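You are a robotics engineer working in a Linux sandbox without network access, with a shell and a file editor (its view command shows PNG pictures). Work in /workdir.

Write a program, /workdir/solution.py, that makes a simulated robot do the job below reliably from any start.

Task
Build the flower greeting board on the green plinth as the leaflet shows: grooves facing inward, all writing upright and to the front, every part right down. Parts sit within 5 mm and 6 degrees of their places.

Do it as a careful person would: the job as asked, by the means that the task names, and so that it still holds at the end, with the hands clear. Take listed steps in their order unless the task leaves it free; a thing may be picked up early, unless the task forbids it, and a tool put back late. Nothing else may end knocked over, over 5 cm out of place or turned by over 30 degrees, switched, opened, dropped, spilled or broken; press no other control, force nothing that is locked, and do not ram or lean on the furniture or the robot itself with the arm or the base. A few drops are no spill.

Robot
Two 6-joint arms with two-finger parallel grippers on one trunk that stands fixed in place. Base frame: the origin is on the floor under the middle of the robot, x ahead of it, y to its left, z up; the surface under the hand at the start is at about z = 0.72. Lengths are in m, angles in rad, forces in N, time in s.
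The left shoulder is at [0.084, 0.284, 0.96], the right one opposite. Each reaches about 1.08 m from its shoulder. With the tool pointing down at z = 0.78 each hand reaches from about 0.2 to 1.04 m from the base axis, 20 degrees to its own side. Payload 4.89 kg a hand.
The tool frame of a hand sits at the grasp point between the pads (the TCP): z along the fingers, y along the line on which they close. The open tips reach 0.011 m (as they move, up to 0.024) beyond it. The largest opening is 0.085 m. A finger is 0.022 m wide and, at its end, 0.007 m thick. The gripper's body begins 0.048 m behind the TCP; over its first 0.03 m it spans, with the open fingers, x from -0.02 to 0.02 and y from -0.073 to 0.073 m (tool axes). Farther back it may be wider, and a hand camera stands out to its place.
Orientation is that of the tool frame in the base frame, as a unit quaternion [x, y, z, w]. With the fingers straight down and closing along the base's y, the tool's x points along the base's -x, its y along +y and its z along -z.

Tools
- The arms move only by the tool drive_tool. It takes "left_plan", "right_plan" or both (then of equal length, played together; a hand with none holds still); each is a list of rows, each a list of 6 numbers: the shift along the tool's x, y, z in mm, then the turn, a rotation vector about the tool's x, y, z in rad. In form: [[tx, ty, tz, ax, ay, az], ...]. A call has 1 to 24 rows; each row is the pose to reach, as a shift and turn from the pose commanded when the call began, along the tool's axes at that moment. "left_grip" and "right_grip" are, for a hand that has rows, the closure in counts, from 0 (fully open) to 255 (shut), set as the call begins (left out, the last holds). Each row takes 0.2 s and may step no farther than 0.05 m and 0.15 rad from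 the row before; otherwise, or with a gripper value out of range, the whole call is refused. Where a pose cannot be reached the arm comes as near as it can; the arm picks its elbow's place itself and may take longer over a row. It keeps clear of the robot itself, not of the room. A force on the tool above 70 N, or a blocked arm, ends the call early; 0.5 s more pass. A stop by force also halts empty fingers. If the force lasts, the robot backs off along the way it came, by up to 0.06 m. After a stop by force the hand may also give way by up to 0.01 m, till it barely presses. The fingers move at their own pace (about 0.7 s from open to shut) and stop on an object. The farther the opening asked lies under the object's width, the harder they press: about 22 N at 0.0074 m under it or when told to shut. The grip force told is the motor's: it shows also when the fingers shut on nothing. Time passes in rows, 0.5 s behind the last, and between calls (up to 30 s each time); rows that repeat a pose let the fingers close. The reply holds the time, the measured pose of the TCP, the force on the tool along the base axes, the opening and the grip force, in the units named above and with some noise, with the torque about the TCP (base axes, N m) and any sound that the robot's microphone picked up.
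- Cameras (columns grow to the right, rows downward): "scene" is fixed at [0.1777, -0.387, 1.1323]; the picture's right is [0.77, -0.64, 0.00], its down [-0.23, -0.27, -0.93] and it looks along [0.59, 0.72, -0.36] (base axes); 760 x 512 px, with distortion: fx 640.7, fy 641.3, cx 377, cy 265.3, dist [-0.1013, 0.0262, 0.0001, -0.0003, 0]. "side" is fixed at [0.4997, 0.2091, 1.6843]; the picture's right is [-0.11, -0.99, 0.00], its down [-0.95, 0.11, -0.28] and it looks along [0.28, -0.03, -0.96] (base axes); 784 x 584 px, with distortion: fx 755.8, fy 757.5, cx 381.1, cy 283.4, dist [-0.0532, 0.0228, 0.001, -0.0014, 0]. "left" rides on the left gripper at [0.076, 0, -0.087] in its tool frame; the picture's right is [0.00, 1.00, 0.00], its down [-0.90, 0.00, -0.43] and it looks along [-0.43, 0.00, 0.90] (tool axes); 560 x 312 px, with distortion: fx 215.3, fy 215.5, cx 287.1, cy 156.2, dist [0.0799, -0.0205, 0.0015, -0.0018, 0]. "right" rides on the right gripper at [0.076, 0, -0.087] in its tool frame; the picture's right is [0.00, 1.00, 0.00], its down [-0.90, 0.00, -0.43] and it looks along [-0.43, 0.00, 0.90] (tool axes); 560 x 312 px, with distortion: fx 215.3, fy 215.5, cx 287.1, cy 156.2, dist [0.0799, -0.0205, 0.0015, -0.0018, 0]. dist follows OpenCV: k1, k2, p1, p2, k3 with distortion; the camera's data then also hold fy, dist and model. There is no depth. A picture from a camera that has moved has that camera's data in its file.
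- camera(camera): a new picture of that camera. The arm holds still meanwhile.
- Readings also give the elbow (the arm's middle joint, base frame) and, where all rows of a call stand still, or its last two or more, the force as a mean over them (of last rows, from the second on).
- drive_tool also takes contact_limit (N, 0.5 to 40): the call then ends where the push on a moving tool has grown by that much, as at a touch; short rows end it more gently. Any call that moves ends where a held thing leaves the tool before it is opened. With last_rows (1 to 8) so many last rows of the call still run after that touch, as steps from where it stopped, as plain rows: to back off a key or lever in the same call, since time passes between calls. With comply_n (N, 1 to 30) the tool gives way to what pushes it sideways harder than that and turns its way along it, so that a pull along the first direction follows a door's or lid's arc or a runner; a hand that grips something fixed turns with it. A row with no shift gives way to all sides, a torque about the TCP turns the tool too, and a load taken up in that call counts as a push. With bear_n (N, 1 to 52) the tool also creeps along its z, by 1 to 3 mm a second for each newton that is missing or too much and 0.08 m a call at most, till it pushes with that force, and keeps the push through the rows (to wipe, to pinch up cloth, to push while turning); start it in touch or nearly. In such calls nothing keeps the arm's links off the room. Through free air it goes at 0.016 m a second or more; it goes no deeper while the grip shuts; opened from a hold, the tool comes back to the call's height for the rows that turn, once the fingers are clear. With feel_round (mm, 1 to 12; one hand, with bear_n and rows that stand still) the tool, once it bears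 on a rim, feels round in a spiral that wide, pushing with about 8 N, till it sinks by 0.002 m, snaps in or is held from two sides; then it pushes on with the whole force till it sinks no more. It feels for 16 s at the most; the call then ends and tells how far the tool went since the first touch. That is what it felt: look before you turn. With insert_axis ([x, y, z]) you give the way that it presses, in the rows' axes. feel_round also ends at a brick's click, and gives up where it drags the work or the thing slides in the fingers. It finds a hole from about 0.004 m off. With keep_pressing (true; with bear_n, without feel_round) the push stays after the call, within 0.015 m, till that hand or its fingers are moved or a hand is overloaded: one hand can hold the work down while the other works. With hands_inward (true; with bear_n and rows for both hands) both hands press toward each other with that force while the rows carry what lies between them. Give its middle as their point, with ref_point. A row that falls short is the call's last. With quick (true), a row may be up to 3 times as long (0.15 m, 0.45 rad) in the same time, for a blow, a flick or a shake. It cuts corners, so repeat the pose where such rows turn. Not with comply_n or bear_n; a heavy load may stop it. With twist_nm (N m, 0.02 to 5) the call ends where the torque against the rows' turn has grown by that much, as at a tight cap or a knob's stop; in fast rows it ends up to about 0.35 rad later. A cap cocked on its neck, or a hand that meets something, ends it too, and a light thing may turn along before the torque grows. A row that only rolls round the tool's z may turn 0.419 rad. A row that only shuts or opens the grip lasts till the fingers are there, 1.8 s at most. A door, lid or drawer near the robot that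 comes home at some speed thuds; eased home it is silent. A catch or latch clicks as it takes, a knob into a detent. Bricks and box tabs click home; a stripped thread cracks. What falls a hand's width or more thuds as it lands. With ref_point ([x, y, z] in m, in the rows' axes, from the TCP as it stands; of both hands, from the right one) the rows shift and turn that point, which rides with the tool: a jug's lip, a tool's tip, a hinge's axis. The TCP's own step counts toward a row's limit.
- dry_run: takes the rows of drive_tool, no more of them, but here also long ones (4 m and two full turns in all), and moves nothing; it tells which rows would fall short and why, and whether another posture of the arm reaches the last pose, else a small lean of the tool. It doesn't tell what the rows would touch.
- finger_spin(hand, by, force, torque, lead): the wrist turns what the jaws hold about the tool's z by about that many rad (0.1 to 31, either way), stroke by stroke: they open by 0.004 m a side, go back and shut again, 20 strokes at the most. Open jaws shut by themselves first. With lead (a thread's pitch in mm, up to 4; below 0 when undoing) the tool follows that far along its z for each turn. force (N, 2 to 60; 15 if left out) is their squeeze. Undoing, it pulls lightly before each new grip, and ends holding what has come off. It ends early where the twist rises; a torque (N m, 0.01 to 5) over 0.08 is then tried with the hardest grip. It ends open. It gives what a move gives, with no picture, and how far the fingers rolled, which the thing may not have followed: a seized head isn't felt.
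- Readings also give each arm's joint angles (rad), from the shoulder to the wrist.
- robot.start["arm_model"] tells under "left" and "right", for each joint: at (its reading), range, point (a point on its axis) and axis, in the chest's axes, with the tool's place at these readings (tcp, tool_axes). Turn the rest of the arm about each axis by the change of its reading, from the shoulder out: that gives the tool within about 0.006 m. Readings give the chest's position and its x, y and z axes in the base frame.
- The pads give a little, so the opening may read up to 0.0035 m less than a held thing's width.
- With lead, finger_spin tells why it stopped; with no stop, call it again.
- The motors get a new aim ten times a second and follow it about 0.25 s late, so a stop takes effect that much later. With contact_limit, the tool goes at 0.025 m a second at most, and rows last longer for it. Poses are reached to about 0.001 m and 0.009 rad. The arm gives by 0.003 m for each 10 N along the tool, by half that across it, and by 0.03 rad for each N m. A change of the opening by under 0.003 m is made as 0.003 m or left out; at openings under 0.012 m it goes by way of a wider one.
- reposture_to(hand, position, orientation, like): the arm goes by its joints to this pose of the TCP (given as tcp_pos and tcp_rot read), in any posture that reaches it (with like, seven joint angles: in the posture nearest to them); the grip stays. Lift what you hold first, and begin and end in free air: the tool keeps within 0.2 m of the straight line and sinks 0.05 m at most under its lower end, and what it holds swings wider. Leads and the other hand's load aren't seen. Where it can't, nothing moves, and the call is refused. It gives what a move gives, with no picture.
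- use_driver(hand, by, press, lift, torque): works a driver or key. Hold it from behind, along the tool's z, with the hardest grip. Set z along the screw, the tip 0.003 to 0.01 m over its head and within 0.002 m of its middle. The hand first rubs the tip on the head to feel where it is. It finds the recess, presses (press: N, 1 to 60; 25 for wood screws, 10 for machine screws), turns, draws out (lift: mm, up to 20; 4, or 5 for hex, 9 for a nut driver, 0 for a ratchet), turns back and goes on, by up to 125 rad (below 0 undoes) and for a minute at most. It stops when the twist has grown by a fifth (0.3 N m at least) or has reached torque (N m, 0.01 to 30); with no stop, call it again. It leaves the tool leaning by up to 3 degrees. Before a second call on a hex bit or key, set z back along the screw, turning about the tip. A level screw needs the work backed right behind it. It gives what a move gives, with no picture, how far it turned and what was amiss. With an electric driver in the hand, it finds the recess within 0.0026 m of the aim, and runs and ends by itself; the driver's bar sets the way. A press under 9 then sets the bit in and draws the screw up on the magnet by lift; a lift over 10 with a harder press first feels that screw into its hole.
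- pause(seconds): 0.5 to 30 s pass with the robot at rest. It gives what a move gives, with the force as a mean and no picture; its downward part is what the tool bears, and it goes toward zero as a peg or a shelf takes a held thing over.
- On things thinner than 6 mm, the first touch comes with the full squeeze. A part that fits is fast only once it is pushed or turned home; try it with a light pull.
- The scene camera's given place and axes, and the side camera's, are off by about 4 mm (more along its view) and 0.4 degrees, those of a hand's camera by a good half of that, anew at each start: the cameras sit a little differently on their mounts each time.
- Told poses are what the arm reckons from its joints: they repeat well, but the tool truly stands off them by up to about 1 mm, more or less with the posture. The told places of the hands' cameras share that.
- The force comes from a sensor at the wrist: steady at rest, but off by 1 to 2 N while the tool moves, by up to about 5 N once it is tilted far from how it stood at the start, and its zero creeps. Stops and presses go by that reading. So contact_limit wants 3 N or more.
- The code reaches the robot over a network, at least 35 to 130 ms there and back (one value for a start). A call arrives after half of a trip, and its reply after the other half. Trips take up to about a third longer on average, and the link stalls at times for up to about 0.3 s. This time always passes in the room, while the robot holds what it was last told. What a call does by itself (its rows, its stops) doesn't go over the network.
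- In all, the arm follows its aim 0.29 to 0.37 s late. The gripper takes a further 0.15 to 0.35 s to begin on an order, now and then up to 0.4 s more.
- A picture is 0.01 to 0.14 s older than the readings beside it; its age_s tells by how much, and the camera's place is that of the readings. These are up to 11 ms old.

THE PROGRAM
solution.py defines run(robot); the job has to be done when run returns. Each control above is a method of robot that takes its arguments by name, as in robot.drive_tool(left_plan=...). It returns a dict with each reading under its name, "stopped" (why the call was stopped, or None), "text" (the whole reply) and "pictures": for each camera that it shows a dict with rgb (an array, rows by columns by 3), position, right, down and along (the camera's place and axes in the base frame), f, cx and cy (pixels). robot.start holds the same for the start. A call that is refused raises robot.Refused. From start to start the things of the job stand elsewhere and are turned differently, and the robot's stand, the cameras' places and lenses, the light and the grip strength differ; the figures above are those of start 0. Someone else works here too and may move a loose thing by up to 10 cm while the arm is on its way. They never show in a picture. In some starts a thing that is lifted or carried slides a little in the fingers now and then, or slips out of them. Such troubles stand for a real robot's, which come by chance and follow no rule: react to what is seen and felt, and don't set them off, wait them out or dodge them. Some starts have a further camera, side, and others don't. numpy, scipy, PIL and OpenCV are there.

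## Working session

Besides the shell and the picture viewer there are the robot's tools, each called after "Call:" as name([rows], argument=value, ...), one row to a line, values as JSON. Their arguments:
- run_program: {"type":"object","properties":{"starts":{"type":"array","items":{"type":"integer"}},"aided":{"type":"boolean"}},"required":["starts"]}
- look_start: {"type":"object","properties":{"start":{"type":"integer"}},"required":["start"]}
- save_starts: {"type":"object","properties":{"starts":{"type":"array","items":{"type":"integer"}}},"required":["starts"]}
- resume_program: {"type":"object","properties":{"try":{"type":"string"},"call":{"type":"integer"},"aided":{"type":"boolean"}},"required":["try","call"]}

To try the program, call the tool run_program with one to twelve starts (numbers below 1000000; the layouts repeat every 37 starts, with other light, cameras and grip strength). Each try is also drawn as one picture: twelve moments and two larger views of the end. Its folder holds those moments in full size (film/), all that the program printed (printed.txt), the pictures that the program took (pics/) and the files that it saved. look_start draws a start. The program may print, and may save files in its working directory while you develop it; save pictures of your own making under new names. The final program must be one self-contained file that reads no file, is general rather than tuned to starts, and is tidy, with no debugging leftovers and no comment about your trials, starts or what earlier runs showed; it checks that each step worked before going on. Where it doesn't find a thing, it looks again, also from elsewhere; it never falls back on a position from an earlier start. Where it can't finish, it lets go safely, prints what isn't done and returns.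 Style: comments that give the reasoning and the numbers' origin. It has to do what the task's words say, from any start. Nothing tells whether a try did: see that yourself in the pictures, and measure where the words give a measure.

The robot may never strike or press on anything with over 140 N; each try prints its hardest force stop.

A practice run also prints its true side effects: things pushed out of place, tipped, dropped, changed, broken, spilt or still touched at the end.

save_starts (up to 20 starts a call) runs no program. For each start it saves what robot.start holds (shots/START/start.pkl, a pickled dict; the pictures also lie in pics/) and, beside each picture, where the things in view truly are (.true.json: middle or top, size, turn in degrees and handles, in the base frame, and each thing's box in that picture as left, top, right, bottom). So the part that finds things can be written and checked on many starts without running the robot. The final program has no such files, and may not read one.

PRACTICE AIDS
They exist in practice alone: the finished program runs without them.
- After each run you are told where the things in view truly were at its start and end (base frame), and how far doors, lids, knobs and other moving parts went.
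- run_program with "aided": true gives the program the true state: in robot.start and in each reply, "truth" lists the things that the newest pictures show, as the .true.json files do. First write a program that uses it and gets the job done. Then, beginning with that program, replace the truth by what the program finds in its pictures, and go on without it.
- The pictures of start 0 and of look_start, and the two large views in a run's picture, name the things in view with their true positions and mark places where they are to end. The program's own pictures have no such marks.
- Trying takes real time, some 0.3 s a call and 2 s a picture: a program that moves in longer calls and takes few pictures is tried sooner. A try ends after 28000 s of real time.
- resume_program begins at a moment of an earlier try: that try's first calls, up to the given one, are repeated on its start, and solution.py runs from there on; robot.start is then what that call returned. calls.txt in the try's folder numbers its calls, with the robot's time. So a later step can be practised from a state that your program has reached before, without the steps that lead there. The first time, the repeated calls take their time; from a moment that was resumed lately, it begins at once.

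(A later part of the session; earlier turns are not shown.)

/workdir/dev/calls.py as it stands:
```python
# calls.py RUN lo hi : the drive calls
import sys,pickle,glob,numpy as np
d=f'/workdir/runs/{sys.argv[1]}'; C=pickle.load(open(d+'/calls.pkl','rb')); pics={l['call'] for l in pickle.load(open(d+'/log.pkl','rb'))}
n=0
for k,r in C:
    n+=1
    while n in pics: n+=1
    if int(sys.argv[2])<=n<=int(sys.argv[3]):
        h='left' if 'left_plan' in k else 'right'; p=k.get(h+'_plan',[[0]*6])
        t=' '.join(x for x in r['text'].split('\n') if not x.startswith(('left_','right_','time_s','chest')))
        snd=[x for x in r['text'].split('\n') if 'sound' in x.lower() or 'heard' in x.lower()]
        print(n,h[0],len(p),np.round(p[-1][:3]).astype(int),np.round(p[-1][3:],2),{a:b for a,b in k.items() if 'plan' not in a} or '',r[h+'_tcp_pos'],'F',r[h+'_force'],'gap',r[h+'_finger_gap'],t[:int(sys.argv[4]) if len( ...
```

Call:
run_program(starts=[134,135,136,137], aided=true)

```text
start 134: the program ran to its end; ended at 1061 s after 464 calls; force stops 0; side effects: none; picture: runs/032_start134/film.png
truly, at the start (base frame, m): green plinth middle [0.656, -0.453, 0.734], turned 59.0 degrees; red lettered panel middle [0.653, -0.221, 0.759], turned -135.0 degrees; blue lettered panel middle [0.698, -0.266, 0.759], turned -135.0 degrees; gold grooved post middle [0.439, -0.601, 0.812], turned 135.0 degrees; yellow posy middle [0.415, -0.537, 0.748], turned 114.0 degrees; gold grooved post middle [0.382, -0.657, 0.812], turned 135.0 degrees; yellow posy middle [0.522, -0.593, 0.748], turned 177.0 degrees; pink flower crown middle [0.444, -0.413, 0.751], turned -133.0 degrees; white name card middle [0.329, -0.548, 0.745], turned -135.0 degrees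; narrow pink petal cup middle [0.285, -0.698, 0.749], turned -135.0 degrees; stem with a brass nut middle [0.343, -0.756, 0.772], turned -135.0 degrees; flower board leaflet middle [0.819, -0.581, 0.853], turned -136.0 degrees
truly, at the end (base frame, m): green plinth middle [0.656, -0.453, 0.734], turned 59.0 degrees; red lettered panel middle [0.639, -0.442, 0.781], turned 59.0 degrees; blue lettered panel middle [0.638, -0.442, 0.847], turned 59.0 degrees; gold grooved post middle [0.691, -0.357, 0.812], turned -121.0 degrees; yellow posy middle [0.634, -0.543, 0.756], turned 53.0 degrees; gold grooved post middle [0.586, -0.528, 0.812], turned 59.0 degrees; yellow posy middle [0.725, -0.392, 0.756], turned 79.0 degrees; pink flower crown middle [0.639, -0.442, 0.914], turned 59.0 degrees; white name card middle [0.681, -0.469, 0.758], turned 58.0 degrees; flower board leaflet middle [0.819, -0.581, 0.853], turned -136.0 degrees
the posy slipped out of the right hand; trying again
the left arm did not get through: it fell short; trying again
The board is built.

start 135: the program ran to its end; ended at 716 s after 371 calls; force stops 0; side effects: none; picture: runs/032_start135/film.png
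truly, at the start (base frame, m): green plinth middle [0.751, 0.162, 0.734], turned -83.0 degrees; red lettered panel middle [0.618, 0.405, 0.759], turned -90.0 degrees; blue lettered panel middle [0.682, 0.405, 0.759], turned -90.0 degrees; gold grooved post middle [0.735, -0.015, 0.812], turned -180.0 degrees; yellow posy middle [0.831, -0.12, 0.748], turned -93.0 degrees; gold grooved post middle [0.735, -0.095, 0.812], turned -180.0 degrees; yellow posy middle [0.613, -0.149, 0.748], turned -2.0 degrees; pink flower crown middle [0.603, 0.148, 0.751], turned -94.0 degrees; white name card middle [0.62, -0.055, 0.745], turned -90.0 degrees; narrow pink petal cup middle [0.695, -0.192, 0.749], turned -90.0 degrees; sleeve with two leaves middle [0.695, -0.275, 0.747], turned -90.0 degrees; pale green calyx middle [0.695, -0.362, 0.738], turned -90.0 degrees; stem with a brass nut middle [0.777, -0.192, 0.772], turned -90.0 degrees; white battery with a red end middle [0.62, -0.445, 0.733], turned -90.0 degrees; wide red petal cup middle [0.777, -0.28, 0.747], turned -90.0 degrees; cream light bud middle [0.777, -0.36, 0.752], turned -90.0 degrees
truly, at the end (base frame, m): green plinth middle [0.751, 0.162, 0.734], turned -83.0 degrees; red lettered panel middle [0.771, 0.166, 0.781], turned -83.0 degrees; blue lettered panel middle [0.771, 0.166, 0.847], turned -83.0 degrees; gold grooved post middle [0.784, 0.066, 0.812], turned 97.0 degrees; yellow posy middle [0.712, 0.246, 0.756], turned 18.0 degrees; gold grooved post middle [0.759, 0.264, 0.812], turned -83.0 degrees; yellow posy middle [0.735, 0.072, 0.756], turned 27.0 degrees; pink flower crown middle [0.771, 0.165, 0.914], turned -83.0 degrees; white name card middle [0.721, 0.159, 0.758], turned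 -83.0 degrees; narrow pink petal cup middle [0.695, -0.192, 0.749], turned -90.0 degrees; sleeve with two leaves middle [0.695, -0.275, 0.747], turned -90.0 degrees; stem with a brass nut middle [0.777, -0.192, 0.772], turned -90.0 degrees; pale green calyx middle [0.695, -0.362, 0.738], turned -90.0 degrees; wide red petal cup middle [0.777, -0.28, 0.747], turned -90.0 degrees
The board is built.

start 136: the program ran to its end; ended at 751 s after 398 calls; force stops 0; side effects: none; picture: runs/032_start136/film.png
truly, at the start (base frame, m): green plinth middle [0.844, 0.155, 0.734], turned -103.0 degrees; red lettered panel middle [0.668, 0.355, 0.759], turned -90.0 degrees; blue lettered panel middle [0.732, 0.355, 0.759], turned -90.0 degrees; gold grooved post middle [0.785, -0.065, 0.812], turned -180.0 degrees; yellow posy middle [0.735, -0.17, 0.748], turned 14.0 degrees; gold grooved post middle [0.785, -0.145, 0.812], turned -180.0 degrees; yellow posy middle [0.863, -0.122, 0.748], turned -116.0 degrees; pink flower crown middle [0.679, 0.117, 0.751], turned -60.0 degrees; white name card middle [0.67, -0.105, 0.745], turned -90.0 degrees; narrow pink petal cup middle [0.745, -0.242, 0.749], turned -90.0 degrees; sleeve with two leaves middle [0.745, -0.325, 0.747], turned -90.0 degrees; stem with a brass nut middle [0.827, -0.242, 0.772], turned -90.0 degrees; pale green calyx middle [0.745, -0.412, 0.738], turned -90.0 degrees; wide red petal cup middle [0.827, -0.33, 0.747], turned -90.0 degrees; cream light bud middle [0.827, -0.41, 0.752], turned -90.0 degrees; white battery with a red end middle [0.67, -0.495, 0.733], turned -90.0 degrees
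truly, at the end (base frame, m): green plinth middle [0.845, 0.155, 0.734], turned -103.0 degrees; red lettered panel middle [0.864, 0.151, 0.781], turned -103.0 degrees; blue lettered panel middle [0.864, 0.151, 0.847], turned -103.0 degrees; gold grooved post middle [0.842, 0.053, 0.812], turned 77.0 degrees; yellow posy middle [0.837, 0.247, 0.756], turned 37.0 degrees; gold grooved post middle [0.886, 0.248, 0.812], turned -103.0 degrees; yellow posy middle [0.798, 0.075, 0.756], turned -80.0 degrees; pink flower crown middle [0.864, 0.151, 0.914], turned -103.0 degrees; white name card middle [0.814, 0.162, 0.758], turned -103.0 degrees; narrow pink petal cup middle [0.745, -0.242, 0.749], turned -90.0 degrees; sleeve with two leaves middle [0.745, -0.325, 0.747], turned -90.0 degrees
the name card slipped out of the right hand; trying again
The board is built.

start 137: the program ran to its end; ended at 884 s after 441 calls; force stops 0; side effects: none; picture: runs/032_start137/film.png
truly, at the start (base frame, m): green plinth middle [0.789, 0.167, 0.734], turned -95.0 degrees; red lettered panel middle [0.618, 0.355, 0.759], turned -90.0 degrees; blue lettered panel middle [0.682, 0.355, 0.759], turned -90.0 degrees; gold grooved post middle [0.735, -0.065, 0.812], turned -180.0 degrees; yellow posy middle [0.675, -0.026, 0.748], turned 57.0 degrees; gold grooved post middle [0.735, -0.145, 0.812], turned -180.0 degrees; yellow posy middle [0.672, 0.168, 0.748], turned 121.0 degrees; pink flower crown middle [0.59, 0.123, 0.751], turned -80.0 degrees; white name card middle [0.62, -0.105, 0.745], turned -90.0 degrees; narrow pink petal cup middle [0.695, -0.242, 0.749], turned -90.0 degrees; stem with a brass nut middle [0.777, -0.242, 0.772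], turned -90.0 degrees; sleeve with two leaves middle [0.695, -0.325, 0.747], turned -90.0 degrees; wide red petal cup middle [0.777, -0.33, 0.747], turned -90.0 degrees
truly, at the end (base frame, m): green plinth middle [0.789, 0.167, 0.734], turned -95.0 degrees; red lettered panel middle [0.809, 0.165, 0.781], turned -95.0 degrees; blue lettered panel middle [0.809, 0.165, 0.847], turned -95.0 degrees; gold grooved post middle [0.818, 0.265, 0.812], turned -96.0 degrees; yellow posy middle [0.769, 0.257, 0.756], turned 126.0 degrees; gold grooved post middle [0.8, 0.065, 0.812], turned 85.0 degrees; yellow posy middle [0.754, 0.082, 0.756], turned 43.0 degrees; pink flower crown middle [0.809, 0.165, 0.914], turned 85.0 degrees; white name card middle [0.759, 0.17, 0.758], turned -95.0 degrees; narrow pink petal cup middle [0.695, -0.242, 0.749], turned -90.0 degrees; sleeve with two leaves middle [0.695, -0.325, 0.747], turned -90.0 degrees; stem with a brass nut middle [0.777, -0.242, 0.772], turned -90.0 degrees
the blue panel slipped out of the left hand; trying again
The board is built.
```

```bash
cd /workdir/dev; export PYTHONPATH=.:$PYTHONPATH; python verdict.py 032
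```

```text
032_start134 OK  464 1061s END cpu 192 rss 637
     308  ! drive the posy slipped out of the right hand
     346  handed right -> left
     358  handed left -> right
     387  ! drive the left arm did not get through: it fell short
     422  handed right -> left
     434  handed left -> right
032_start135 OK  371  716s END cpu 146 rss 629
032_start136 OK  398  751s END cpu 161 rss 618
     344  ! drive the name card slipped out of the right hand
032_start137 OK  441  884s END cpu 162 rss 534
     197  ! drive the blue panel slipped out of the left hand
     264  handed left -> right
```

```bash
cd /workdir/dev; export PYTHONPATH=.:$PYTHONPATH; python calls.py 032_start134 383 390 400; cat src/70_arm.py
```

```text
384 r 15 [27  6 -9] [-0.39 -0.19 -1.52]  [0.331, -0.5398, 0.8274] F [0.4, 0.7, 0.0] gap 0.0499 right joints allow a turn about the tool's z of: [5.585, -0.349] 
386 r 16 [-134  -22 -176] [0.33 0.27 1.74]  [0.3535, -0.4798, 1.0399] F [0.3, 0.3, -0.4] gap 0.0499 right joints allow a turn about the tool's z of: [3.491, -2.443] 
387 l 15 [-428  -89  219] [ 0.17 -0.86  0.34]  [0.2973, -0.3333, 0.9123] F [-0.6, -0.8, -0.1] gap 0.0476 left hand out of reach, approached as far as the arm can: row 8 (row 8: the arm would meet the other arm; short by 0.018 m and 0.035 rad) left joints allow a turn about the tool's z of: [2.618, -0.873] 
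388 l 14 [-29  -2 -52] [-0.  0.  0.] {'contact_limit': 5} [0.2973, -0.333, 0.9722] F [0.3, -1.1, -0.4] gap 0.0476 left joints allow a turn about the tool's z of: [2.618, -3.316] 
389 r 6 [0 0 0] [0. 0. 0.] {'right_grip': 0} [0.3534, -0.4795, 1.0401] F [0.2, 0.1, -0.4] gap 0.0846 right joints allow a turn about the tool's z of: [3.491, -2.443] 
390 r 5 [   0    0 -100] [-0. -0.  0.]  [0.3534, -0.4794, 1.1399] F [-0.1, 0.4, -0.8] gap 0.0846 right joints allow a turn about the tool's z of: [3.491, -2.443] 


# ---------------------------------------------------------------------------------------- the arms

MARGIN = 0.015  # kept from everything on free ways: the model is good to about 5 mm, and rows cut corners


def pointing_down(heading, pitch=0.0):
    """Tool axes with the camera looking toward the heading; a pitch leans the fingers that way too."""
    return turn(Z, heading) @ np.diag([-1.0, 1, -1]) @ turn(Y, -pitch)


def line(first, second, shift=0.012, swing=0.05):
    """Poses at most so far apart on the straight way, both ends included."""
    length, angle = apart(first, second)
    return between(first, second, np.linspace(0, 1, 2 + int(max(length / shift, angle / swing))))


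def lines(poses, *steps):
    return np.concatenate([line(a, b, *steps) for a, b in zip(poses, poses[1:])])


def carrying_toll(room, shape, frames):
    """What a metre costs with a part at these frames. It should travel over the bench and low, in case it
    falls, but above the 62 mm of the loose parts, which someone may have moved."""
    places = apply(inverse(room.bench), frames[:, :3] @ np.r_[shape.middle, 1])
    lowest = (shape.corners @ frames[:, 2, :3].T).min(0) + frames[:, 2, 3] - BENCH_Z
    return 1 + 8 * np.maximum(lowest - 0.08, 0) + 3 * ramp(lowest, 0.075, 0.05) + 6 * ramp(places[:, :2].min(1), 0.08, 0)


class Arm:
    """One arm: its readings, its shape, and the ways that it can take."""

    def __init__(self, name, start):
        self.name, self.linkage = name, Linkage(start["arm_model"][name], start["chest position"])
        self.column = Boxes([pose(self.linkage.base - 0.04 * Z)], [(0.075, 0.075, 0.125)])
        self.held = None  # the thing in the fingers
        self.random = np.random.default_rng(3)
        self.read(start)

    @property
    def hold(self):
        """The held thing's pose in the tool frame."""
        return inverse(self.tool) @ self.held.frame if self.held else None

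    def read(self, reply):
        hold = self.hold
        self.tool = pose(reply[self.name + "_tcp_pos"], Rotation.from_quat(reply[self.name + "_tcp_rot"]).as_matrix())
        self.gap = float(np.clip(reply[self.name + "_finger_gap"], 0, FULL_GAP))
        if self.held:
            self.held.frame = self.tool @ hold

    @property
    def shape(self):
        """The hand and what it holds, in the tool frame."""
        return hand_boxes(self.gap) + (self.held.shape.boxes.at(self.hold) if self.held else Boxes())

    def links(self, tool):
        """A box round each link, from the shoulder out."""
        balls, boxes = iter(self.linkage.solve(tool[None])[2][0]), Boxes()
        for _, _, count, radius in Linkage.LINKS:
            first, *_, last = itertools.islice(balls, count)
            along = unit(last - first)
            across = unit(np.cross(along, (0.01, 0.02, 1)))
            boxes += Boxes([pose((first + last) / 2, np.c_[across, np.cross(along, across), along])],
                           [(radius, radius, np.linalg.norm(last - first) / 2 + 0.7 * radius)])
        return boxes

    def sweep(self, tools):
        """The room that the whole arm takes at these poses."""
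        shape = self.shape  # the controller wants some 0.02 m more round the links than they measure
        return sum((self.links(tool).grown(0.02) + shape.at(tool) for tool in tools), self.column.grown(0.02))

    def clearance(self, tools, shape, obstacles, links_need=0.0):
        """For each pose: whether it is in reach, and how far the arm stays off the obstacles and itself."""
        good, _, balls = self.linkage.solve(tools)
        gaps = shape.gaps(tools, obstacles + self.column)
        for part in (slice(2, 17), slice(17, None)):  # the long links, then the wrist; the shoulder stays put
            nearby = obstacles.near(balls[:, part], 0.1)
            gaps = np.minimum(gaps, (nearby.distance(balls[:, part]) - Linkage.RADII[part]).min(1) - links_need)
        own = (balls[:, :17] - tools[:, None, :3, 3]) @ tools[:, :3, :3]
        return good, np.minimum(gaps, (shape.distance(own) - Linkage.RADII[:17]).min(1) - 0.01)

    def free(self, tools, shape, obstacles, margin=MARGIN):
        result = self.linkage.solve(tools)[0]
        if result.any():
            result[result] = self.clearance(tools[result], shape, obstacles)[1] > margin
        return result

    def stations(self, start, goal, count):
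        """Poses that a way may lead through: above and behind both ends, and at random round about."""
        random = self.random
        poses = [shifted(end, Z * up - back * end[:3, 2]) for end in (start, goal)
                 for up, back in ((0.03, 0), (0.06, 0), (0.1, 0), (0.15, 0), (0.22, 0), (0, 0.06), (0.05, 0.12))]
        for middle in between(start, goal, random.random(count)):
            if random.random() < 0.6:
                middle[:3, :3] = pointing_down(random.uniform(-np.pi, np.pi), random.normal(0, 0.25))
            inward = random.uniform(0, 0.4) * (self.linkage.base - middle[:3, 3]) * (1, 1, 0)
            poses.append(shifted(middle, inward * random.integers(2) + random.normal(0, 0.06, 3) + 0.08 * Z))
        return np.array(poses)

    def route(self, start, goal, shape, obstacles, toll=None):
        """The cheapest free chain of straight moves, or None. Moves are checked only once they are wanted."""
        ends = np.array([start, goal])
        reachable, own_gaps = self.clearance(ends, shape, obstacles)

        def passable(first, second):
            poses = line(first, second)
            good, gaps = self.clearance(poses, shape, obstacles)
            # Close to an end that is itself tight, it is enough not to come closer.
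            off = np.linalg.norm(poses[:, None, :3, 3] - ends[:, :3, 3], axis=-1)
            needed = np.where(off < 0.12, np.minimum(own_gaps - 0.001, MARGIN), MARGIN).min(1)
            return np.all((good | (off[:, 0] < 0.06) & ~reachable[0]) & (gaps > needed))

        for count in (60, 300) if reachable[1] and own_gaps[1] > 0 else ():
            nodes = self.stations(start, goal, count)
            nodes = np.r_[ends, nodes[self.free(nodes, shape, obstacles)]]
            quaternions = Rotation.from_matrix(nodes[:, :3, :3]).as_quat()
            angles = 2 * np.arccos(np.minimum(abs(quaternions @ quaternions.T), 1))
            lengths = np.linalg.norm(nodes[:, None, :3, 3] - nodes[:, :3, 3], axis=-1)
            rates = toll(nodes) if toll else np.ones(len(nodes))
            rolls = self.linkage.solve(nodes)[1]
            costs = (lengths + 0.12 * angles) * (rates[:, None] + rates) / 2 + 0.03
            costs[(angles > 2.6) | (abs(rolls[:, None] - rolls) > 3.6)] = np.inf  # past the last joint's stop
            passed = set()
            for _ in range(count * 2):
                before = dijkstra(costs, indices=1, return_predecessors=True)[1]
                if before[0] < 0:
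                    break
                chain = [0]
                while chain[-1] != 1:
                    chain.append(before[chain[-1]])
                for move in set(zip(chain, chain[1:])) - passed:
                    if not passable(*nodes[list(move)]):
                        costs[move] = costs[move[::-1]] = np.inf
                        break
                    passed.add(move)
                else:
                    return list(nodes[chain])
        return None


class Rig:
    """Both arms and the cameras, moved with the room in mind."""

    def __init__(self, robot):
        self.robot, self.arms = robot, [Arm(name, robot.start) for name in HANDS]
        self.cameras = {name: Camera(name) for name in robot.start["pictures"]}
        self.first_views = [self.view(name, picture) for name, picture in robot.start["pictures"].items()]
        self.room, self.random = Room(bench_corner(self.first_views)), np.random.default_rng(4)

    def other(self, arm):
        return self.arms[arm is self.arms[0]]

    def view(self, name, picture):
        cover = Boxes()
        for arm in self.arms:
            links = arm.links(arm.tool)
            if arm.name == name:  # its camera lies within the boxes of the wrist and of the camera itself
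                cover += finger_boxes(arm.gap).at(arm.tool) + Boxes(links.frames[:3], links.halves[:3])
            else:
                cover += hand_boxes(arm.gap).at(arm.tool) + links
        return View(self.cameras[name], picture, cover.grown(0.002) + TRUNK)

    def look(self, name):
        return self.view(name, self.robot.camera(camera=name)["pictures"][name])

    def fixed_views(self):
        return [self.look(name) for name in self.cameras if name not in HANDS]

    def call(self, arm, rows, **options):
        """One call of drive_tool; returns why it was stopped, if it was."""
        try:
            reply = self.robot.drive_tool(**{arm.name + "_plan": [[float(v) for v in row] for row in rows]}, **options)
        except self.robot.Refused as refusal:
            raise Trouble(f"the {arm.name} arm refused a move: {refusal}")
        gaps, stopped = [each.gap for each in self.arms], reply["stopped"] or ""
        for each in self.arms:
            each.read(reply)
        for each, gap in zip(self.arms, gaps):
            if each.held and (each.gap < gap - min(0.006, 0.6 * gap) or each is arm and "left the tool" in stopped):
                part, each.held = each.held, None
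                self.room.things.remove(part)
                raise Trouble(f"the {part.shape.name} slipped out of the {each.name} hand")
        return stopped

    def grip(self, arm, gap):
        """Sets the opening (85 mm at 0 counts, shut at 255) and waits for the fingers."""
        self.call(arm, np.zeros((6, 6)), **{arm.name + "_grip": round(255 * (1 - np.clip(gap / FULL_GAP, 0, 1)))})

    def feel_down(self, arm):
        """For a peg that stands on the rim of its hole: feels round 4 mm wide, and pushes it home with 10 N."""
        self.call(arm, np.zeros((3, 6)), bear_n=10, feel_round=4, insert_axis=(-arm.tool[2, :3]).tolist())

    def drive(self, arm, poses, shift=0.04, touch=None):
        """Moves through the poses in straight lines. With `touch` (N) it goes slowly and may end at a
        touch, which is then told by returning True."""
        steps, origin = [], arm.tool
        for first, second in zip([origin, *poses], poses):
            steps += [*line(first, second, shift, 0.13)[1:], second]  # the repeat keeps a corner sharp
        steps.append(steps[-1])  # pictures are up to 0.14 s old, so the hand must have come to rest
        for chunk in np.array_split(steps, 1 + len(steps) // 24):
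            rows = [difference(origin, step) * (1000, 1000, 1000, 1, 1, 1) for step in chunk]
            stopped = self.call(arm, rows, **({"contact_limit": touch} if touch else {}))
            origin = chunk[-1]
            short = apart(arm.tool, origin)[0] > 0.01
            if touch and ("as much as was asked" in stopped or short and not stopped):
                return True
            if stopped or short:
                raise Trouble(f"the {arm.name} arm did not get through: {stopped or 'it fell short'}")
        return False

    def way(self, arm, start, goal, shape, obstacles, part=None, hold=None):
        def toll(tools):
            return carrying_toll(self.room, part.shape, tools @ hold)
        return arm.route(start, goal, shape, obstacles, toll if part else None)

    def go(self, arm, goal, afterwards=(), other_stays=False, avoid=Boxes()):
        """Takes a free way to the goal, the other arm clearing that and the poses to come afterwards.
        Returns whether there was such a way."""
        other, obstacles = self.other(arm), self.room.obstacles(arm.held) + avoid
        for heed_other in (True,) if other_stays else (False, True):
            around = other.sweep([other.tool]) if heed_other else other.column.grown(0.06)
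            way = self.way(arm, arm.tool, goal, arm.shape, obstacles + around, arm.held, arm.hold)
            if way and (other_stays or self.make_way(other, arm.sweep(lines([*way, *afterwards], 0.05, 0.25)))):
                self.drive(arm, way[1:])
                return True
        return False

    def make_way(self, arm, needed):
        """Gets the arm out of the needed room, to the nearest of its resting poses that is."""
        if arm.free(arm.tool[None], arm.shape, needed)[0]:
            return True
        rests = np.array([pose(arm.linkage.base + turn(Z, heading) @ (radius, 0, height), pointing_down(heading))
                          for heading in np.arange(-1.8, 1.9, 0.2) for radius in (0.3, 0.42, 0.54)
                          for height in (0.08, 0.18)])
        rests = rests[arm.free(rests, arm.shape, self.room.obstacles(arm.held) + needed, 0.028)]
        nearest = sorted(rests, key=lambda rest: np.dot(apart(arm.tool, rest), (1, 0.1)))
        return any(self.go(arm, rest, other_stays=True) for rest in nearest[:4])

    def look_at(self, points, distance, arms, earlier=(), facing=(), ignoring=(), avoid=Boxes(), above=0.0):
        """A picture of the points from about that distance, from another side than the earlier views and, if
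        possible, from one of the `facing` directions; None if no arm gets to such a place. The hand ends
        at least `above` the bench. An arm that holds a part stays where it is."""
        target, tools, eyes, costs, choices = points.mean(0), [], [], [], []
        bearings = np.array([np.arctan2(*(target - view.frame[:3, 3])[1::-1]) for view in earlier])
        for heading, height, farther in itertools.product(np.arange(16) * np.pi / 8, (0.2, 0.45, 0.7, 0.95, 1.2, 1.45),
                                                          (1, 1.3, 1.7, 2.3)):
            # Aimed 0.2 rad above the picture's middle, where the fingers hide nothing.
            axes = pointing_down(heading, QUARTER - height - CAMERA_PITCH + 0.2)
            sight = turn(Z, heading) @ (-np.cos(height), 0, np.sin(height))
            eyes.append(target + farther * distance * sight)
            tools.append(pose(eyes[-1] - axes @ CAMERA_PLACE, axes))
            # From the opposite side, an upright edge shows the same as before; from across, most that is new.
            sameness = np.cos(bearings - heading) ** 2 * np.where(np.cos(bearings - heading) > 0, 1.5, 0.8)
            costs.append(2 * np.log(farther) + abs(height - 0.8) + sameness.sum()
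                         + 3 * min((1 - sight @ way for way in facing), default=0) + 0.1 * self.random.random())
        tools = np.array(tools)
        for arm in arms:
            other = self.other(arm)
            around = other.sweep([other.tool]) if other.held else Boxes()
            obstacles = self.room.obstacles() + self.room.top.grown((0, 0, above)) + avoid + around
            blockers = self.room.furnishings(*ignoring)
            if other.held:
                blockers += other.links(other.tool) + hand_boxes(other.gap).at(other.tool)
            for i in np.flatnonzero(arm.free(tools, arm.shape, obstacles, 0.02)):
                hidden = blockers.near(np.r_[points, [eyes[i]]], 0).hide(eyes[i], points).mean()
                choices.append((costs[i] + 3 * hidden + np.dot(apart(arm.tool, tools[i]), (0.6, 0.12)), i, arm))
        for _, i, arm in sorted(choices, key=lambda choice: choice[0])[:5]:
            if self.go(arm, tools[i], other_stays=bool(self.other(arm).held)):
                return self.look(arm.name)
        return None

    def looks_at(self, count, points, distance, arms, earlier=(), **wishes):
        """Up to so many pictures, each from another side."""
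        views = []
        for _ in range(count):
            views += filter(None, [self.look_at(points, distance, arms, [*earlier, *views], **wishes)])
        return views
```

Call:
run_program(starts=[138,139,140,141], aided=true)

```text
start 138: the program ran to its end; ended at 822 s after 394 calls; force stops 0; side effects: none; picture: runs/033_start138/film.png
truly, at the start (base frame, m): green plinth middle [0.774, 0.18, 0.734], turned -84.0 degrees; red lettered panel middle [0.618, 0.355, 0.759], turned -90.0 degrees; blue lettered panel middle [0.682, 0.355, 0.759], turned -90.0 degrees; gold grooved post middle [0.735, -0.065, 0.812], turned -180.0 degrees; yellow posy middle [0.827, -0.05, 0.748], turned -45.0 degrees; gold grooved post middle [0.735, -0.145, 0.812], turned -180.0 degrees; yellow posy middle [0.586, -0.207, 0.748], turned -27.0 degrees; pink flower crown middle [0.635, 0.125, 0.751], turned -86.0 degrees; white name card middle [0.62, -0.105, 0.745], turned -90.0 degrees; narrow pink petal cup middle [0.695, -0.242, 0.749], turned -90.0 degrees; sleeve with two leaves middle [0.695, -0.325, 0.747], turned -90.0 degrees; stem with a brass nut middle [0.777, -0.242, 0.772], turned -90.0 degrees; wide red petal cup middle [0.777, -0.33, 0.747], turned -90.0 degrees; pale green calyx middle [0.695, -0.412, 0.738], turned -90.0 degrees; cream light bud middle [0.777, -0.41, 0.752], turned -90.0 degrees; white battery with a red end middle [0.62, -0.495, 0.733], turned -90.0 degrees
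truly, at the end (base frame, m): green plinth middle [0.774, 0.18, 0.734], turned -84.0 degrees; red lettered panel middle [0.793, 0.183, 0.781], turned -84.0 degrees; blue lettered panel middle [0.794, 0.183, 0.847], turned -85.0 degrees; gold grooved post middle [0.784, 0.282, 0.812], turned -84.0 degrees; yellow posy middle [0.755, 0.09, 0.756], turned -84.0 degrees; gold grooved post middle [0.803, 0.083, 0.812], turned 96.0 degrees; yellow posy middle [0.738, 0.265, 0.756], turned -171.0 degrees; pink flower crown middle [0.794, 0.182, 0.914], turned 96.0 degrees; white name card middle [0.743, 0.177, 0.758], turned -84.0 degrees; narrow pink petal cup middle [0.695, -0.242, 0.749], turned -90.0 degrees
The board is built.

start 139: the program ran to its end; ended at 710 s after 365 calls; force stops 0; side effects: none; picture: runs/033_start139/film.png
truly, at the start (base frame, m): green plinth middle [0.792, 0.104, 0.734], turned -86.0 degrees; red lettered panel middle [0.618, 0.355, 0.759], turned -90.0 degrees; blue lettered panel middle [0.682, 0.355, 0.759], turned -90.0 degrees; gold grooved post middle [0.735, -0.065, 0.812], turned -180.0 degrees; yellow posy middle [0.686, 0.148, 0.748], turned -37.0 degrees; gold grooved post middle [0.735, -0.145, 0.812], turned -180.0 degrees; yellow posy middle [0.871, -0.095, 0.748], turned -37.0 degrees; pink flower crown middle [0.622, 0.109, 0.751], turned -86.0 degrees; white name card middle [0.62, -0.105, 0.745], turned -90.0 degrees; narrow pink petal cup middle [0.695, -0.242, 0.749], turned -90.0 degrees; sleeve with two leaves middle [0.695, -0.325, 0.747], turned -90.0 degrees; stem with a brass nut middle [0.777, -0.242, 0.772], turned -90.0 degrees; wide red petal cup middle [0.777, -0.33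, 0.747], turned -90.0 degrees; pale green calyx middle [0.695, -0.412, 0.738], turned -90.0 degrees; cream light bud middle [0.777, -0.41, 0.752], turned -90.0 degrees; flower board leaflet middle [0.982, 0.271, 0.853], turned -92.0 degrees
truly, at the end (base frame, m): green plinth middle [0.792, 0.104, 0.734], turned -86.0 degrees; red lettered panel middle [0.812, 0.106, 0.781], turned -86.0 degrees; blue lettered panel middle [0.812, 0.106, 0.847], turned -86.0 degrees; gold grooved post middle [0.805, 0.205, 0.812], turned -86.0 degrees; yellow posy middle [0.758, 0.19, 0.756], turned 41.0 degrees; gold grooved post middle [0.819, 0.006, 0.812], turned 94.0 degrees; yellow posy middle [0.771, 0.015, 0.756], turned -50.0 degrees; pink flower crown middle [0.812, 0.106, 0.914], turned 94.0 degrees; white name card middle [0.762, 0.102, 0.758], turned -86.0 degrees; narrow pink petal cup middle [0.695, -0.242, 0.749], turned -90.0 degrees; stem with a brass nut middle [0.777, -0.242, 0.772], turned -90.0 degrees; sleeve with two leaves middle [0.695, -0.325, 0.747], turned -90.0 degrees; wide red petal cup middle [0.777, -0.33, 0.747], turned -90.0 degrees; pale green calyx middle [0.695, -0.412, 0.738], turned -90.0 degrees; cream light bud middle [0.777, -0.41, 0.752], turned -90.0 degrees; round lamp base middle [0.75, -0.54, 0.745], turned -90.0 degrees
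The board is built.

start 140: the program ran to its end; ended at 800 s after 386 calls; force stops 0; side effects: none; picture: runs/033_start140/film.png
truly, at the start (base frame, m): green plinth middle [0.797, 0.325, 0.734], turned 96.0 degrees; red lettered panel middle [0.618, 0.455, 0.759], turned -90.0 degrees; blue lettered panel middle [0.682, 0.455, 0.759], turned -90.0 degrees; gold grooved post middle [0.735, 0.035, 0.812], turned -180.0 degrees; yellow posy middle [0.828, 0.116, 0.748], turned 124.0 degrees; gold grooved post middle [0.735, -0.045, 0.812], turned -180.0 degrees; yellow posy middle [0.782, -0.023, 0.748], turned 47.0 degrees; pink flower crown middle [0.64, 0.201, 0.751], turned -98.0 degrees; white name card middle [0.62, -0.005, 0.745], turned -90.0 degrees; narrow pink petal cup middle [0.695, -0.142, 0.749], turned -90.0 degrees; sleeve with two leaves middle [0.695, -0.225, 0.747], turned -90.0 degrees; stem with a brass nut middle [0.777, -0.142, 0.772], turned -90.0 degrees; wide red petal cup middle [0.777, -0.23, 0.747], turned -90.0 degrees; pale green calyx middle [0.695, -0.312, 0.738], turned -90.0 degrees; cream light bud middle [0.777, -0.31, 0.752], turned -90.0 degrees; white battery with a red end middle [0.62, -0.395, 0.733], turned -90.0 degrees
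truly, at the end (base frame, m): green plinth middle [0.757, 0.326, 0.734], turned 78.0 degrees; red lettered panel middle [0.738, 0.33, 0.781], turned 79.0 degrees; blue lettered panel middle [0.738, 0.33, 0.847], turned 79.0 degrees; gold grooved post middle [0.718, 0.231, 0.812], turned 78.0 degrees; yellow posy middle [0.767, 0.234, 0.756], turned -144.0 degrees; gold grooved post middle [0.758, 0.428, 0.812], turned -102.0 degrees; yellow posy middle [0.803, 0.406, 0.756], turned 177.0 degrees; pink flower crown middle [0.738, 0.33, 0.914], turned 78.0 degrees; white name card middle [0.786, 0.32, 0.758], turned 78.0 degrees; narrow pink petal cup middle [0.695, -0.142, 0.749], turned -90.0 degrees; sleeve with two leaves middle [0.695, -0.225, 0.747], turned -90.0 degrees
The board is built.

start 141: the program ran to its end; ended at 694 s after 363 calls; force stops 0; side effects: none; picture: runs/033_start141/film.png
truly, at the start (base frame, m): green plinth middle [0.785, 0.207, 0.734], turned -94.0 degrees; red lettered panel middle [0.618, 0.355, 0.759], turned -90.0 degrees; blue lettered panel middle [0.682, 0.355, 0.759], turned -90.0 degrees; gold grooved post middle [0.735, -0.065, 0.812], turned -180.0 degrees; yellow posy middle [0.679, 0.161, 0.748], turned 86.0 degrees; gold grooved post middle [0.735, -0.145, 0.812], turned -180.0 degrees; yellow posy middle [0.759, 0.028, 0.748], turned -34.0 degrees; pink flower crown middle [0.589, 0.106, 0.751], turned -92.0 degrees; white name card middle [0.62, -0.105, 0.745], turned -90.0 degrees; narrow pink petal cup middle [0.695, -0.242, 0.749], turned -90.0 degrees; stem with a brass nut middle [0.777, -0.242, 0.772], turned -90.0 degrees; sleeve with two leaves middle [0.695, -0.325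, 0.747], turned -90.0 degrees; wide red petal cup middle [0.777, -0.33, 0.747], turned -90.0 degrees; pale green calyx middle [0.695, -0.412, 0.738], turned -90.0 degrees; cream light bud middle [0.777, -0.41, 0.752], turned -90.0 degrees; white battery with a red end middle [0.62, -0.495, 0.733], turned -90.0 degrees
truly, at the end (base frame, m): green plinth middle [0.786, 0.207, 0.734], turned -93.0 degrees; red lettered panel middle [0.806, 0.207, 0.781], turned -94.0 degrees; blue lettered panel middle [0.806, 0.207, 0.847], turned -94.0 degrees; gold grooved post middle [0.812, 0.306, 0.812], turned -94.0 degrees; yellow posy middle [0.752, 0.121, 0.756], turned 79.0 degrees; gold grooved post middle [0.799, 0.106, 0.812], turned 86.0 degrees; yellow posy middle [0.763, 0.297, 0.756], turned -117.0 degrees; pink flower crown middle [0.805, 0.206, 0.914], turned 86.0 degrees; white name card middle [0.757, 0.209, 0.758], turned -93.0 degrees; narrow pink petal cup middle [0.695, -0.242, 0.749], turned -90.0 degrees; sleeve with two leaves middle [0.695, -0.325, 0.747], turned -90.0 degrees; stem with a brass nut middle [0.777, -0.242, 0.772], turned -90.0 degrees
The board is built.
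```

```bash
cd /workdir/dev; export PYTHONPATH=.:$PYTHONPATH; python verdict.py 033
```

```text
033_start138 OK  394  822s END cpu 147 rss 625
     298  handed right -> left
033_start139 OK  365  710s END cpu 137 rss 574
033_start140 OK  386  800s END cpu 153 rss 588
      73  pushed [-0.0 35.0 0.0 0.0 -0.0 -350.0] got [4.8 39.7 0.1 0.2 -0.1 -301.7]
033_start141 OK  363  694s END cpu 137 rss 493
```

Call:
run_program(starts=[142,143,144,145], aided=true)

```text
start 142: the program ran to its end; ended at 717 s after 377 calls; force stops 0; side effects: none; picture: runs/034_start142/film.png
truly, at the start (base frame, m): green plinth middle [0.793, 0.139, 0.734], turned -81.0 degrees; red lettered panel middle [0.618, 0.355, 0.759], turned -90.0 degrees; blue lettered panel middle [0.682, 0.355, 0.759], turned -90.0 degrees; gold grooved post middle [0.735, -0.065, 0.812], turned -180.0 degrees; yellow posy middle [0.876, -0.079, 0.748], turned -69.0 degrees; gold grooved post middle [0.735, -0.145, 0.812], turned -180.0 degrees; yellow posy middle [0.682, 0.134, 0.748], turned -17.0 degrees; pink flower crown middle [0.615, 0.106, 0.751], turned 95.0 degrees; white name card middle [0.62, -0.105, 0.745], turned -90.0 degrees; narrow pink petal cup middle [0.695, -0.242, 0.749], turned -90.0 degrees; sleeve with two leaves middle [0.695, -0.325, 0.747], turned -90.0 degrees; stem with a brass nut middle [0.777, -0.242, 0.772], turned -90.0 degrees; wide red petal cup middle [0.777, -0.33, 0.747], turned -90.0 degrees; pale green calyx middle [0.695, -0.412, 0.738], turned -90.0 degrees; cream light bud middle [0.777, -0.41, 0.752], turned -90.0 degrees; white battery with a red end middle [0.62, -0.495, 0.733], turned -90.0 degrees
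truly, at the end (base frame, m): green plinth middle [0.793, 0.139, 0.734], turned -81.0 degrees; red lettered panel middle [0.812, 0.142, 0.781], turned -81.0 degrees; blue lettered panel middle [0.812, 0.142, 0.847], turned -81.0 degrees; gold grooved post middle [0.798, 0.24, 0.812], turned -81.0 degrees; yellow posy middle [0.778, 0.047, 0.756], turned -140.0 degrees; gold grooved post middle [0.828, 0.043, 0.812], turned 99.0 degrees; yellow posy middle [0.752, 0.221, 0.756], turned -1.0 degrees; pink flower crown middle [0.813, 0.141, 0.914], turned -81.0 degrees; white name card middle [0.762, 0.134, 0.758], turned -81.0 degrees; narrow pink petal cup middle [0.695, -0.242, 0.749], turned -90.0 degrees; sleeve with two leaves middle [0.695, -0.325, 0.747], turned -90.0 degrees; stem with a brass nut middle [0.777, -0.242, 0.772], turned -90.0 degrees
The board is built.

start 143: the program ran to its end; ended at 810 s after 382 calls; force stops 0; side effects: none; picture: runs/034_start143/film.png
truly, at the start (base frame, m): green plinth middle [0.648, -0.469, 0.734], turned -131.0 degrees; red lettered panel middle [0.653, -0.221, 0.759], turned -135.0 degrees; blue lettered panel middle [0.698, -0.266, 0.759], turned -135.0 degrees; gold grooved post middle [0.439, -0.601, 0.812], turned 135.0 degrees; yellow posy middle [0.467, -0.752, 0.748], turned 18.0 degrees; gold grooved post middle [0.382, -0.657, 0.812], turned 135.0 degrees; yellow posy middle [0.51, -0.452, 0.748], turned 33.0 degrees; pink flower crown middle [0.448, -0.409, 0.751], turned -145.0 degrees; white name card middle [0.329, -0.548, 0.745], turned -135.0 degrees; narrow pink petal cup middle [0.285, -0.698, 0.749], turned -135.0 degrees; stem with a brass nut middle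 [0.343, -0.756, 0.772], turned -135.0 degrees; sleeve with two leaves middle [0.227, -0.757, 0.747], turned -135.0 degrees; flower board leaflet middle [0.834, -0.55, 0.853], turned -133.0 degrees; wide red petal cup middle [0.281, -0.818, 0.747], turned -135.0 degrees
truly, at the end (base frame, m): green plinth middle [0.648, -0.469, 0.734], turned -132.0 degrees; red lettered panel middle [0.663, -0.481, 0.781], turned -131.0 degrees; blue lettered panel middle [0.663, -0.482, 0.847], turned -132.0 degrees; gold grooved post middle [0.597, -0.557, 0.812], turned 49.0 degrees; yellow posy middle [0.569, -0.516, 0.756], turned 75.0 degrees; gold grooved post middle [0.729, -0.407, 0.812], turned -131.0 degrees; yellow posy middle [0.685, -0.384, 0.756], turned 28.0 degrees; pink flower crown middle [0.663, -0.481, 0.914], turned 49.0 degrees; white name card middle [0.626, -0.449, 0.758], turned -132.0 degrees; flower board leaflet middle [0.834, -0.55, 0.853], turned -133.0 degrees
The board is built.

start 144: the program ran to its end; ended at 697 s after 360 calls; force stops 0; side effects: none; picture: runs/034_start144/film.png
truly, at the start (base frame, m): green plinth middle [0.827, 0.224, 0.734], turned -84.0 degrees; red lettered panel middle [0.668, 0.455, 0.759], turned -90.0 degrees; blue lettered panel middle [0.732, 0.455, 0.759], turned -90.0 degrees; gold grooved post middle [0.785, 0.035, 0.812], turned -180.0 degrees; yellow posy middle [0.913, 0.043, 0.748], turned -11.0 degrees; gold grooved post middle [0.785, -0.045, 0.812], turned -180.0 degrees; yellow posy middle [0.831, -0.09, 0.748], turned 95.0 degrees; pink flower crown middle [0.69, 0.197, 0.751], turned 87.0 degrees; white name card middle [0.67, -0.005, 0.745], turned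 -90.0 degrees; narrow pink petal cup middle [0.745, -0.142, 0.749], turned -90.0 degrees; sleeve with two leaves middle [0.745, -0.225, 0.747], turned -90.0 degrees; stem with a brass nut middle [0.827, -0.142, 0.772], turned -90.0 degrees; pale green calyx middle [0.745, -0.312, 0.738], turned -90.0 degrees; wide red petal cup middle [0.827, -0.23, 0.747], turned -90.0 degrees; white battery with a red end middle [0.67, -0.395, 0.733], turned -90.0 degrees; cream light bud middle [0.827, -0.31, 0.752], turned -90.0 degrees
truly, at the end (base frame, m): green plinth middle [0.827, 0.224, 0.734], turned -84.0 degrees; red lettered panel middle [0.848, 0.227, 0.781], turned -84.0 degrees; blue lettered panel middle [0.847, 0.226, 0.847], turned -84.0 degrees; gold grooved post middle [0.837, 0.326, 0.812], turned -84.0 degrees; yellow posy middle [0.791, 0.309, 0.756], turned -19.0 degrees; gold grooved post middle [0.857, 0.127, 0.812], turned 96.0 degrees; yellow posy middle [0.808, 0.134, 0.756], turned -166.0 degrees; pink flower crown middle [0.847, 0.226, 0.914], turned -84.0 degrees; white name card middle [0.798, 0.221, 0.758], turned -84.0 degrees; narrow pink petal cup middle [0.745, -0.142, 0.749], turned -90.0 degrees; sleeve with two leaves middle [0.745, -0.225, 0.747], turned -90.0 degrees; pale green calyx middle [0.745, -0.312, 0.738], turned -90.0 degrees; stem with a brass nut middle [0.827, -0.142, 0.772], turned -90.0 degrees; white battery with a red end middle [0.67, -0.395, 0.733], turned -90.0 degrees
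The board is built.

start 145: the program ran to its end; ended at 787 s after 404 calls; force stops 0; side effects: none; picture: runs/034_start145/film.png
truly, at the start (base frame, m): green plinth middle [0.781, 0.162, 0.734], turned -100.0 degrees; red lettered panel middle [0.618, 0.355, 0.759], turned -90.0 degrees; blue lettered panel middle [0.682, 0.355, 0.759], turned -90.0 degrees; gold grooved post middle [0.735, -0.065, 0.812], turned -180.0 degrees; yellow posy middle [0.817, -0.018, 0.748], turned -133.0 degrees; gold grooved post middle [0.735, -0.145, 0.812], turned -180.0 degrees; yellow posy middle [0.898, -0.151, 0.748], turned -173.0 degrees; pink flower crown middle [0.644, 0.124, 0.751], turned -96.0 degrees; white name card middle [0.62, -0.105, 0.745], turned -90.0 degrees; narrow pink petal cup middle [0.695, -0.242, 0.749], turned -90.0 degrees; sleeve with two leaves middle [0.695, -0.325, 0.747], turned -90.0 degrees; stem with a brass nut middle [0.777, -0.242, 0.772], turned -90.0 degrees; wide red petal cup middle [0.777, -0.33, 0.747], turned -90.0 degrees; pale green calyx middle [0.695, -0.412, 0.738], turned -90.0 degrees; cream light bud middle [0.777, -0.41, 0.752], turned -90.0 degrees; white battery with a red end middle [0.62, -0.495, 0.733], turned -90.0 degrees
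truly, at the end (base frame, m): green plinth middle [0.781, 0.162, 0.734], turned -100.0 degrees; red lettered panel middle [0.801, 0.16, 0.781], turned -100.0 degrees; blue lettered panel middle [0.8, 0.16, 0.847], turned -100.0 degrees; gold grooved post middle [0.818, 0.257, 0.812], turned -100.0 degrees; yellow posy middle [0.738, 0.081, 0.756], turned 152.0 degrees; gold grooved post middle [0.783, 0.06, 0.812], turned 80.0 degrees; yellow posy middle [0.768, 0.254, 0.756], turned -130.0 degrees; pink flower crown middle [0.8, 0.159, 0.914], turned 80.0 degrees; white name card middle [0.75, 0.168, 0.758], turned -100.0 degrees; narrow pink petal cup middle [0.695, -0.242, 0.749], turned -90.0 degrees; sleeve with two leaves middle [0.695, -0.325, 0.747], turned -90.0 degrees; stem with a brass nut middle [0.777, -0.242, 0.772], turned -90.0 degrees
the crown slipped out of the left hand; trying again
The board is built.
```

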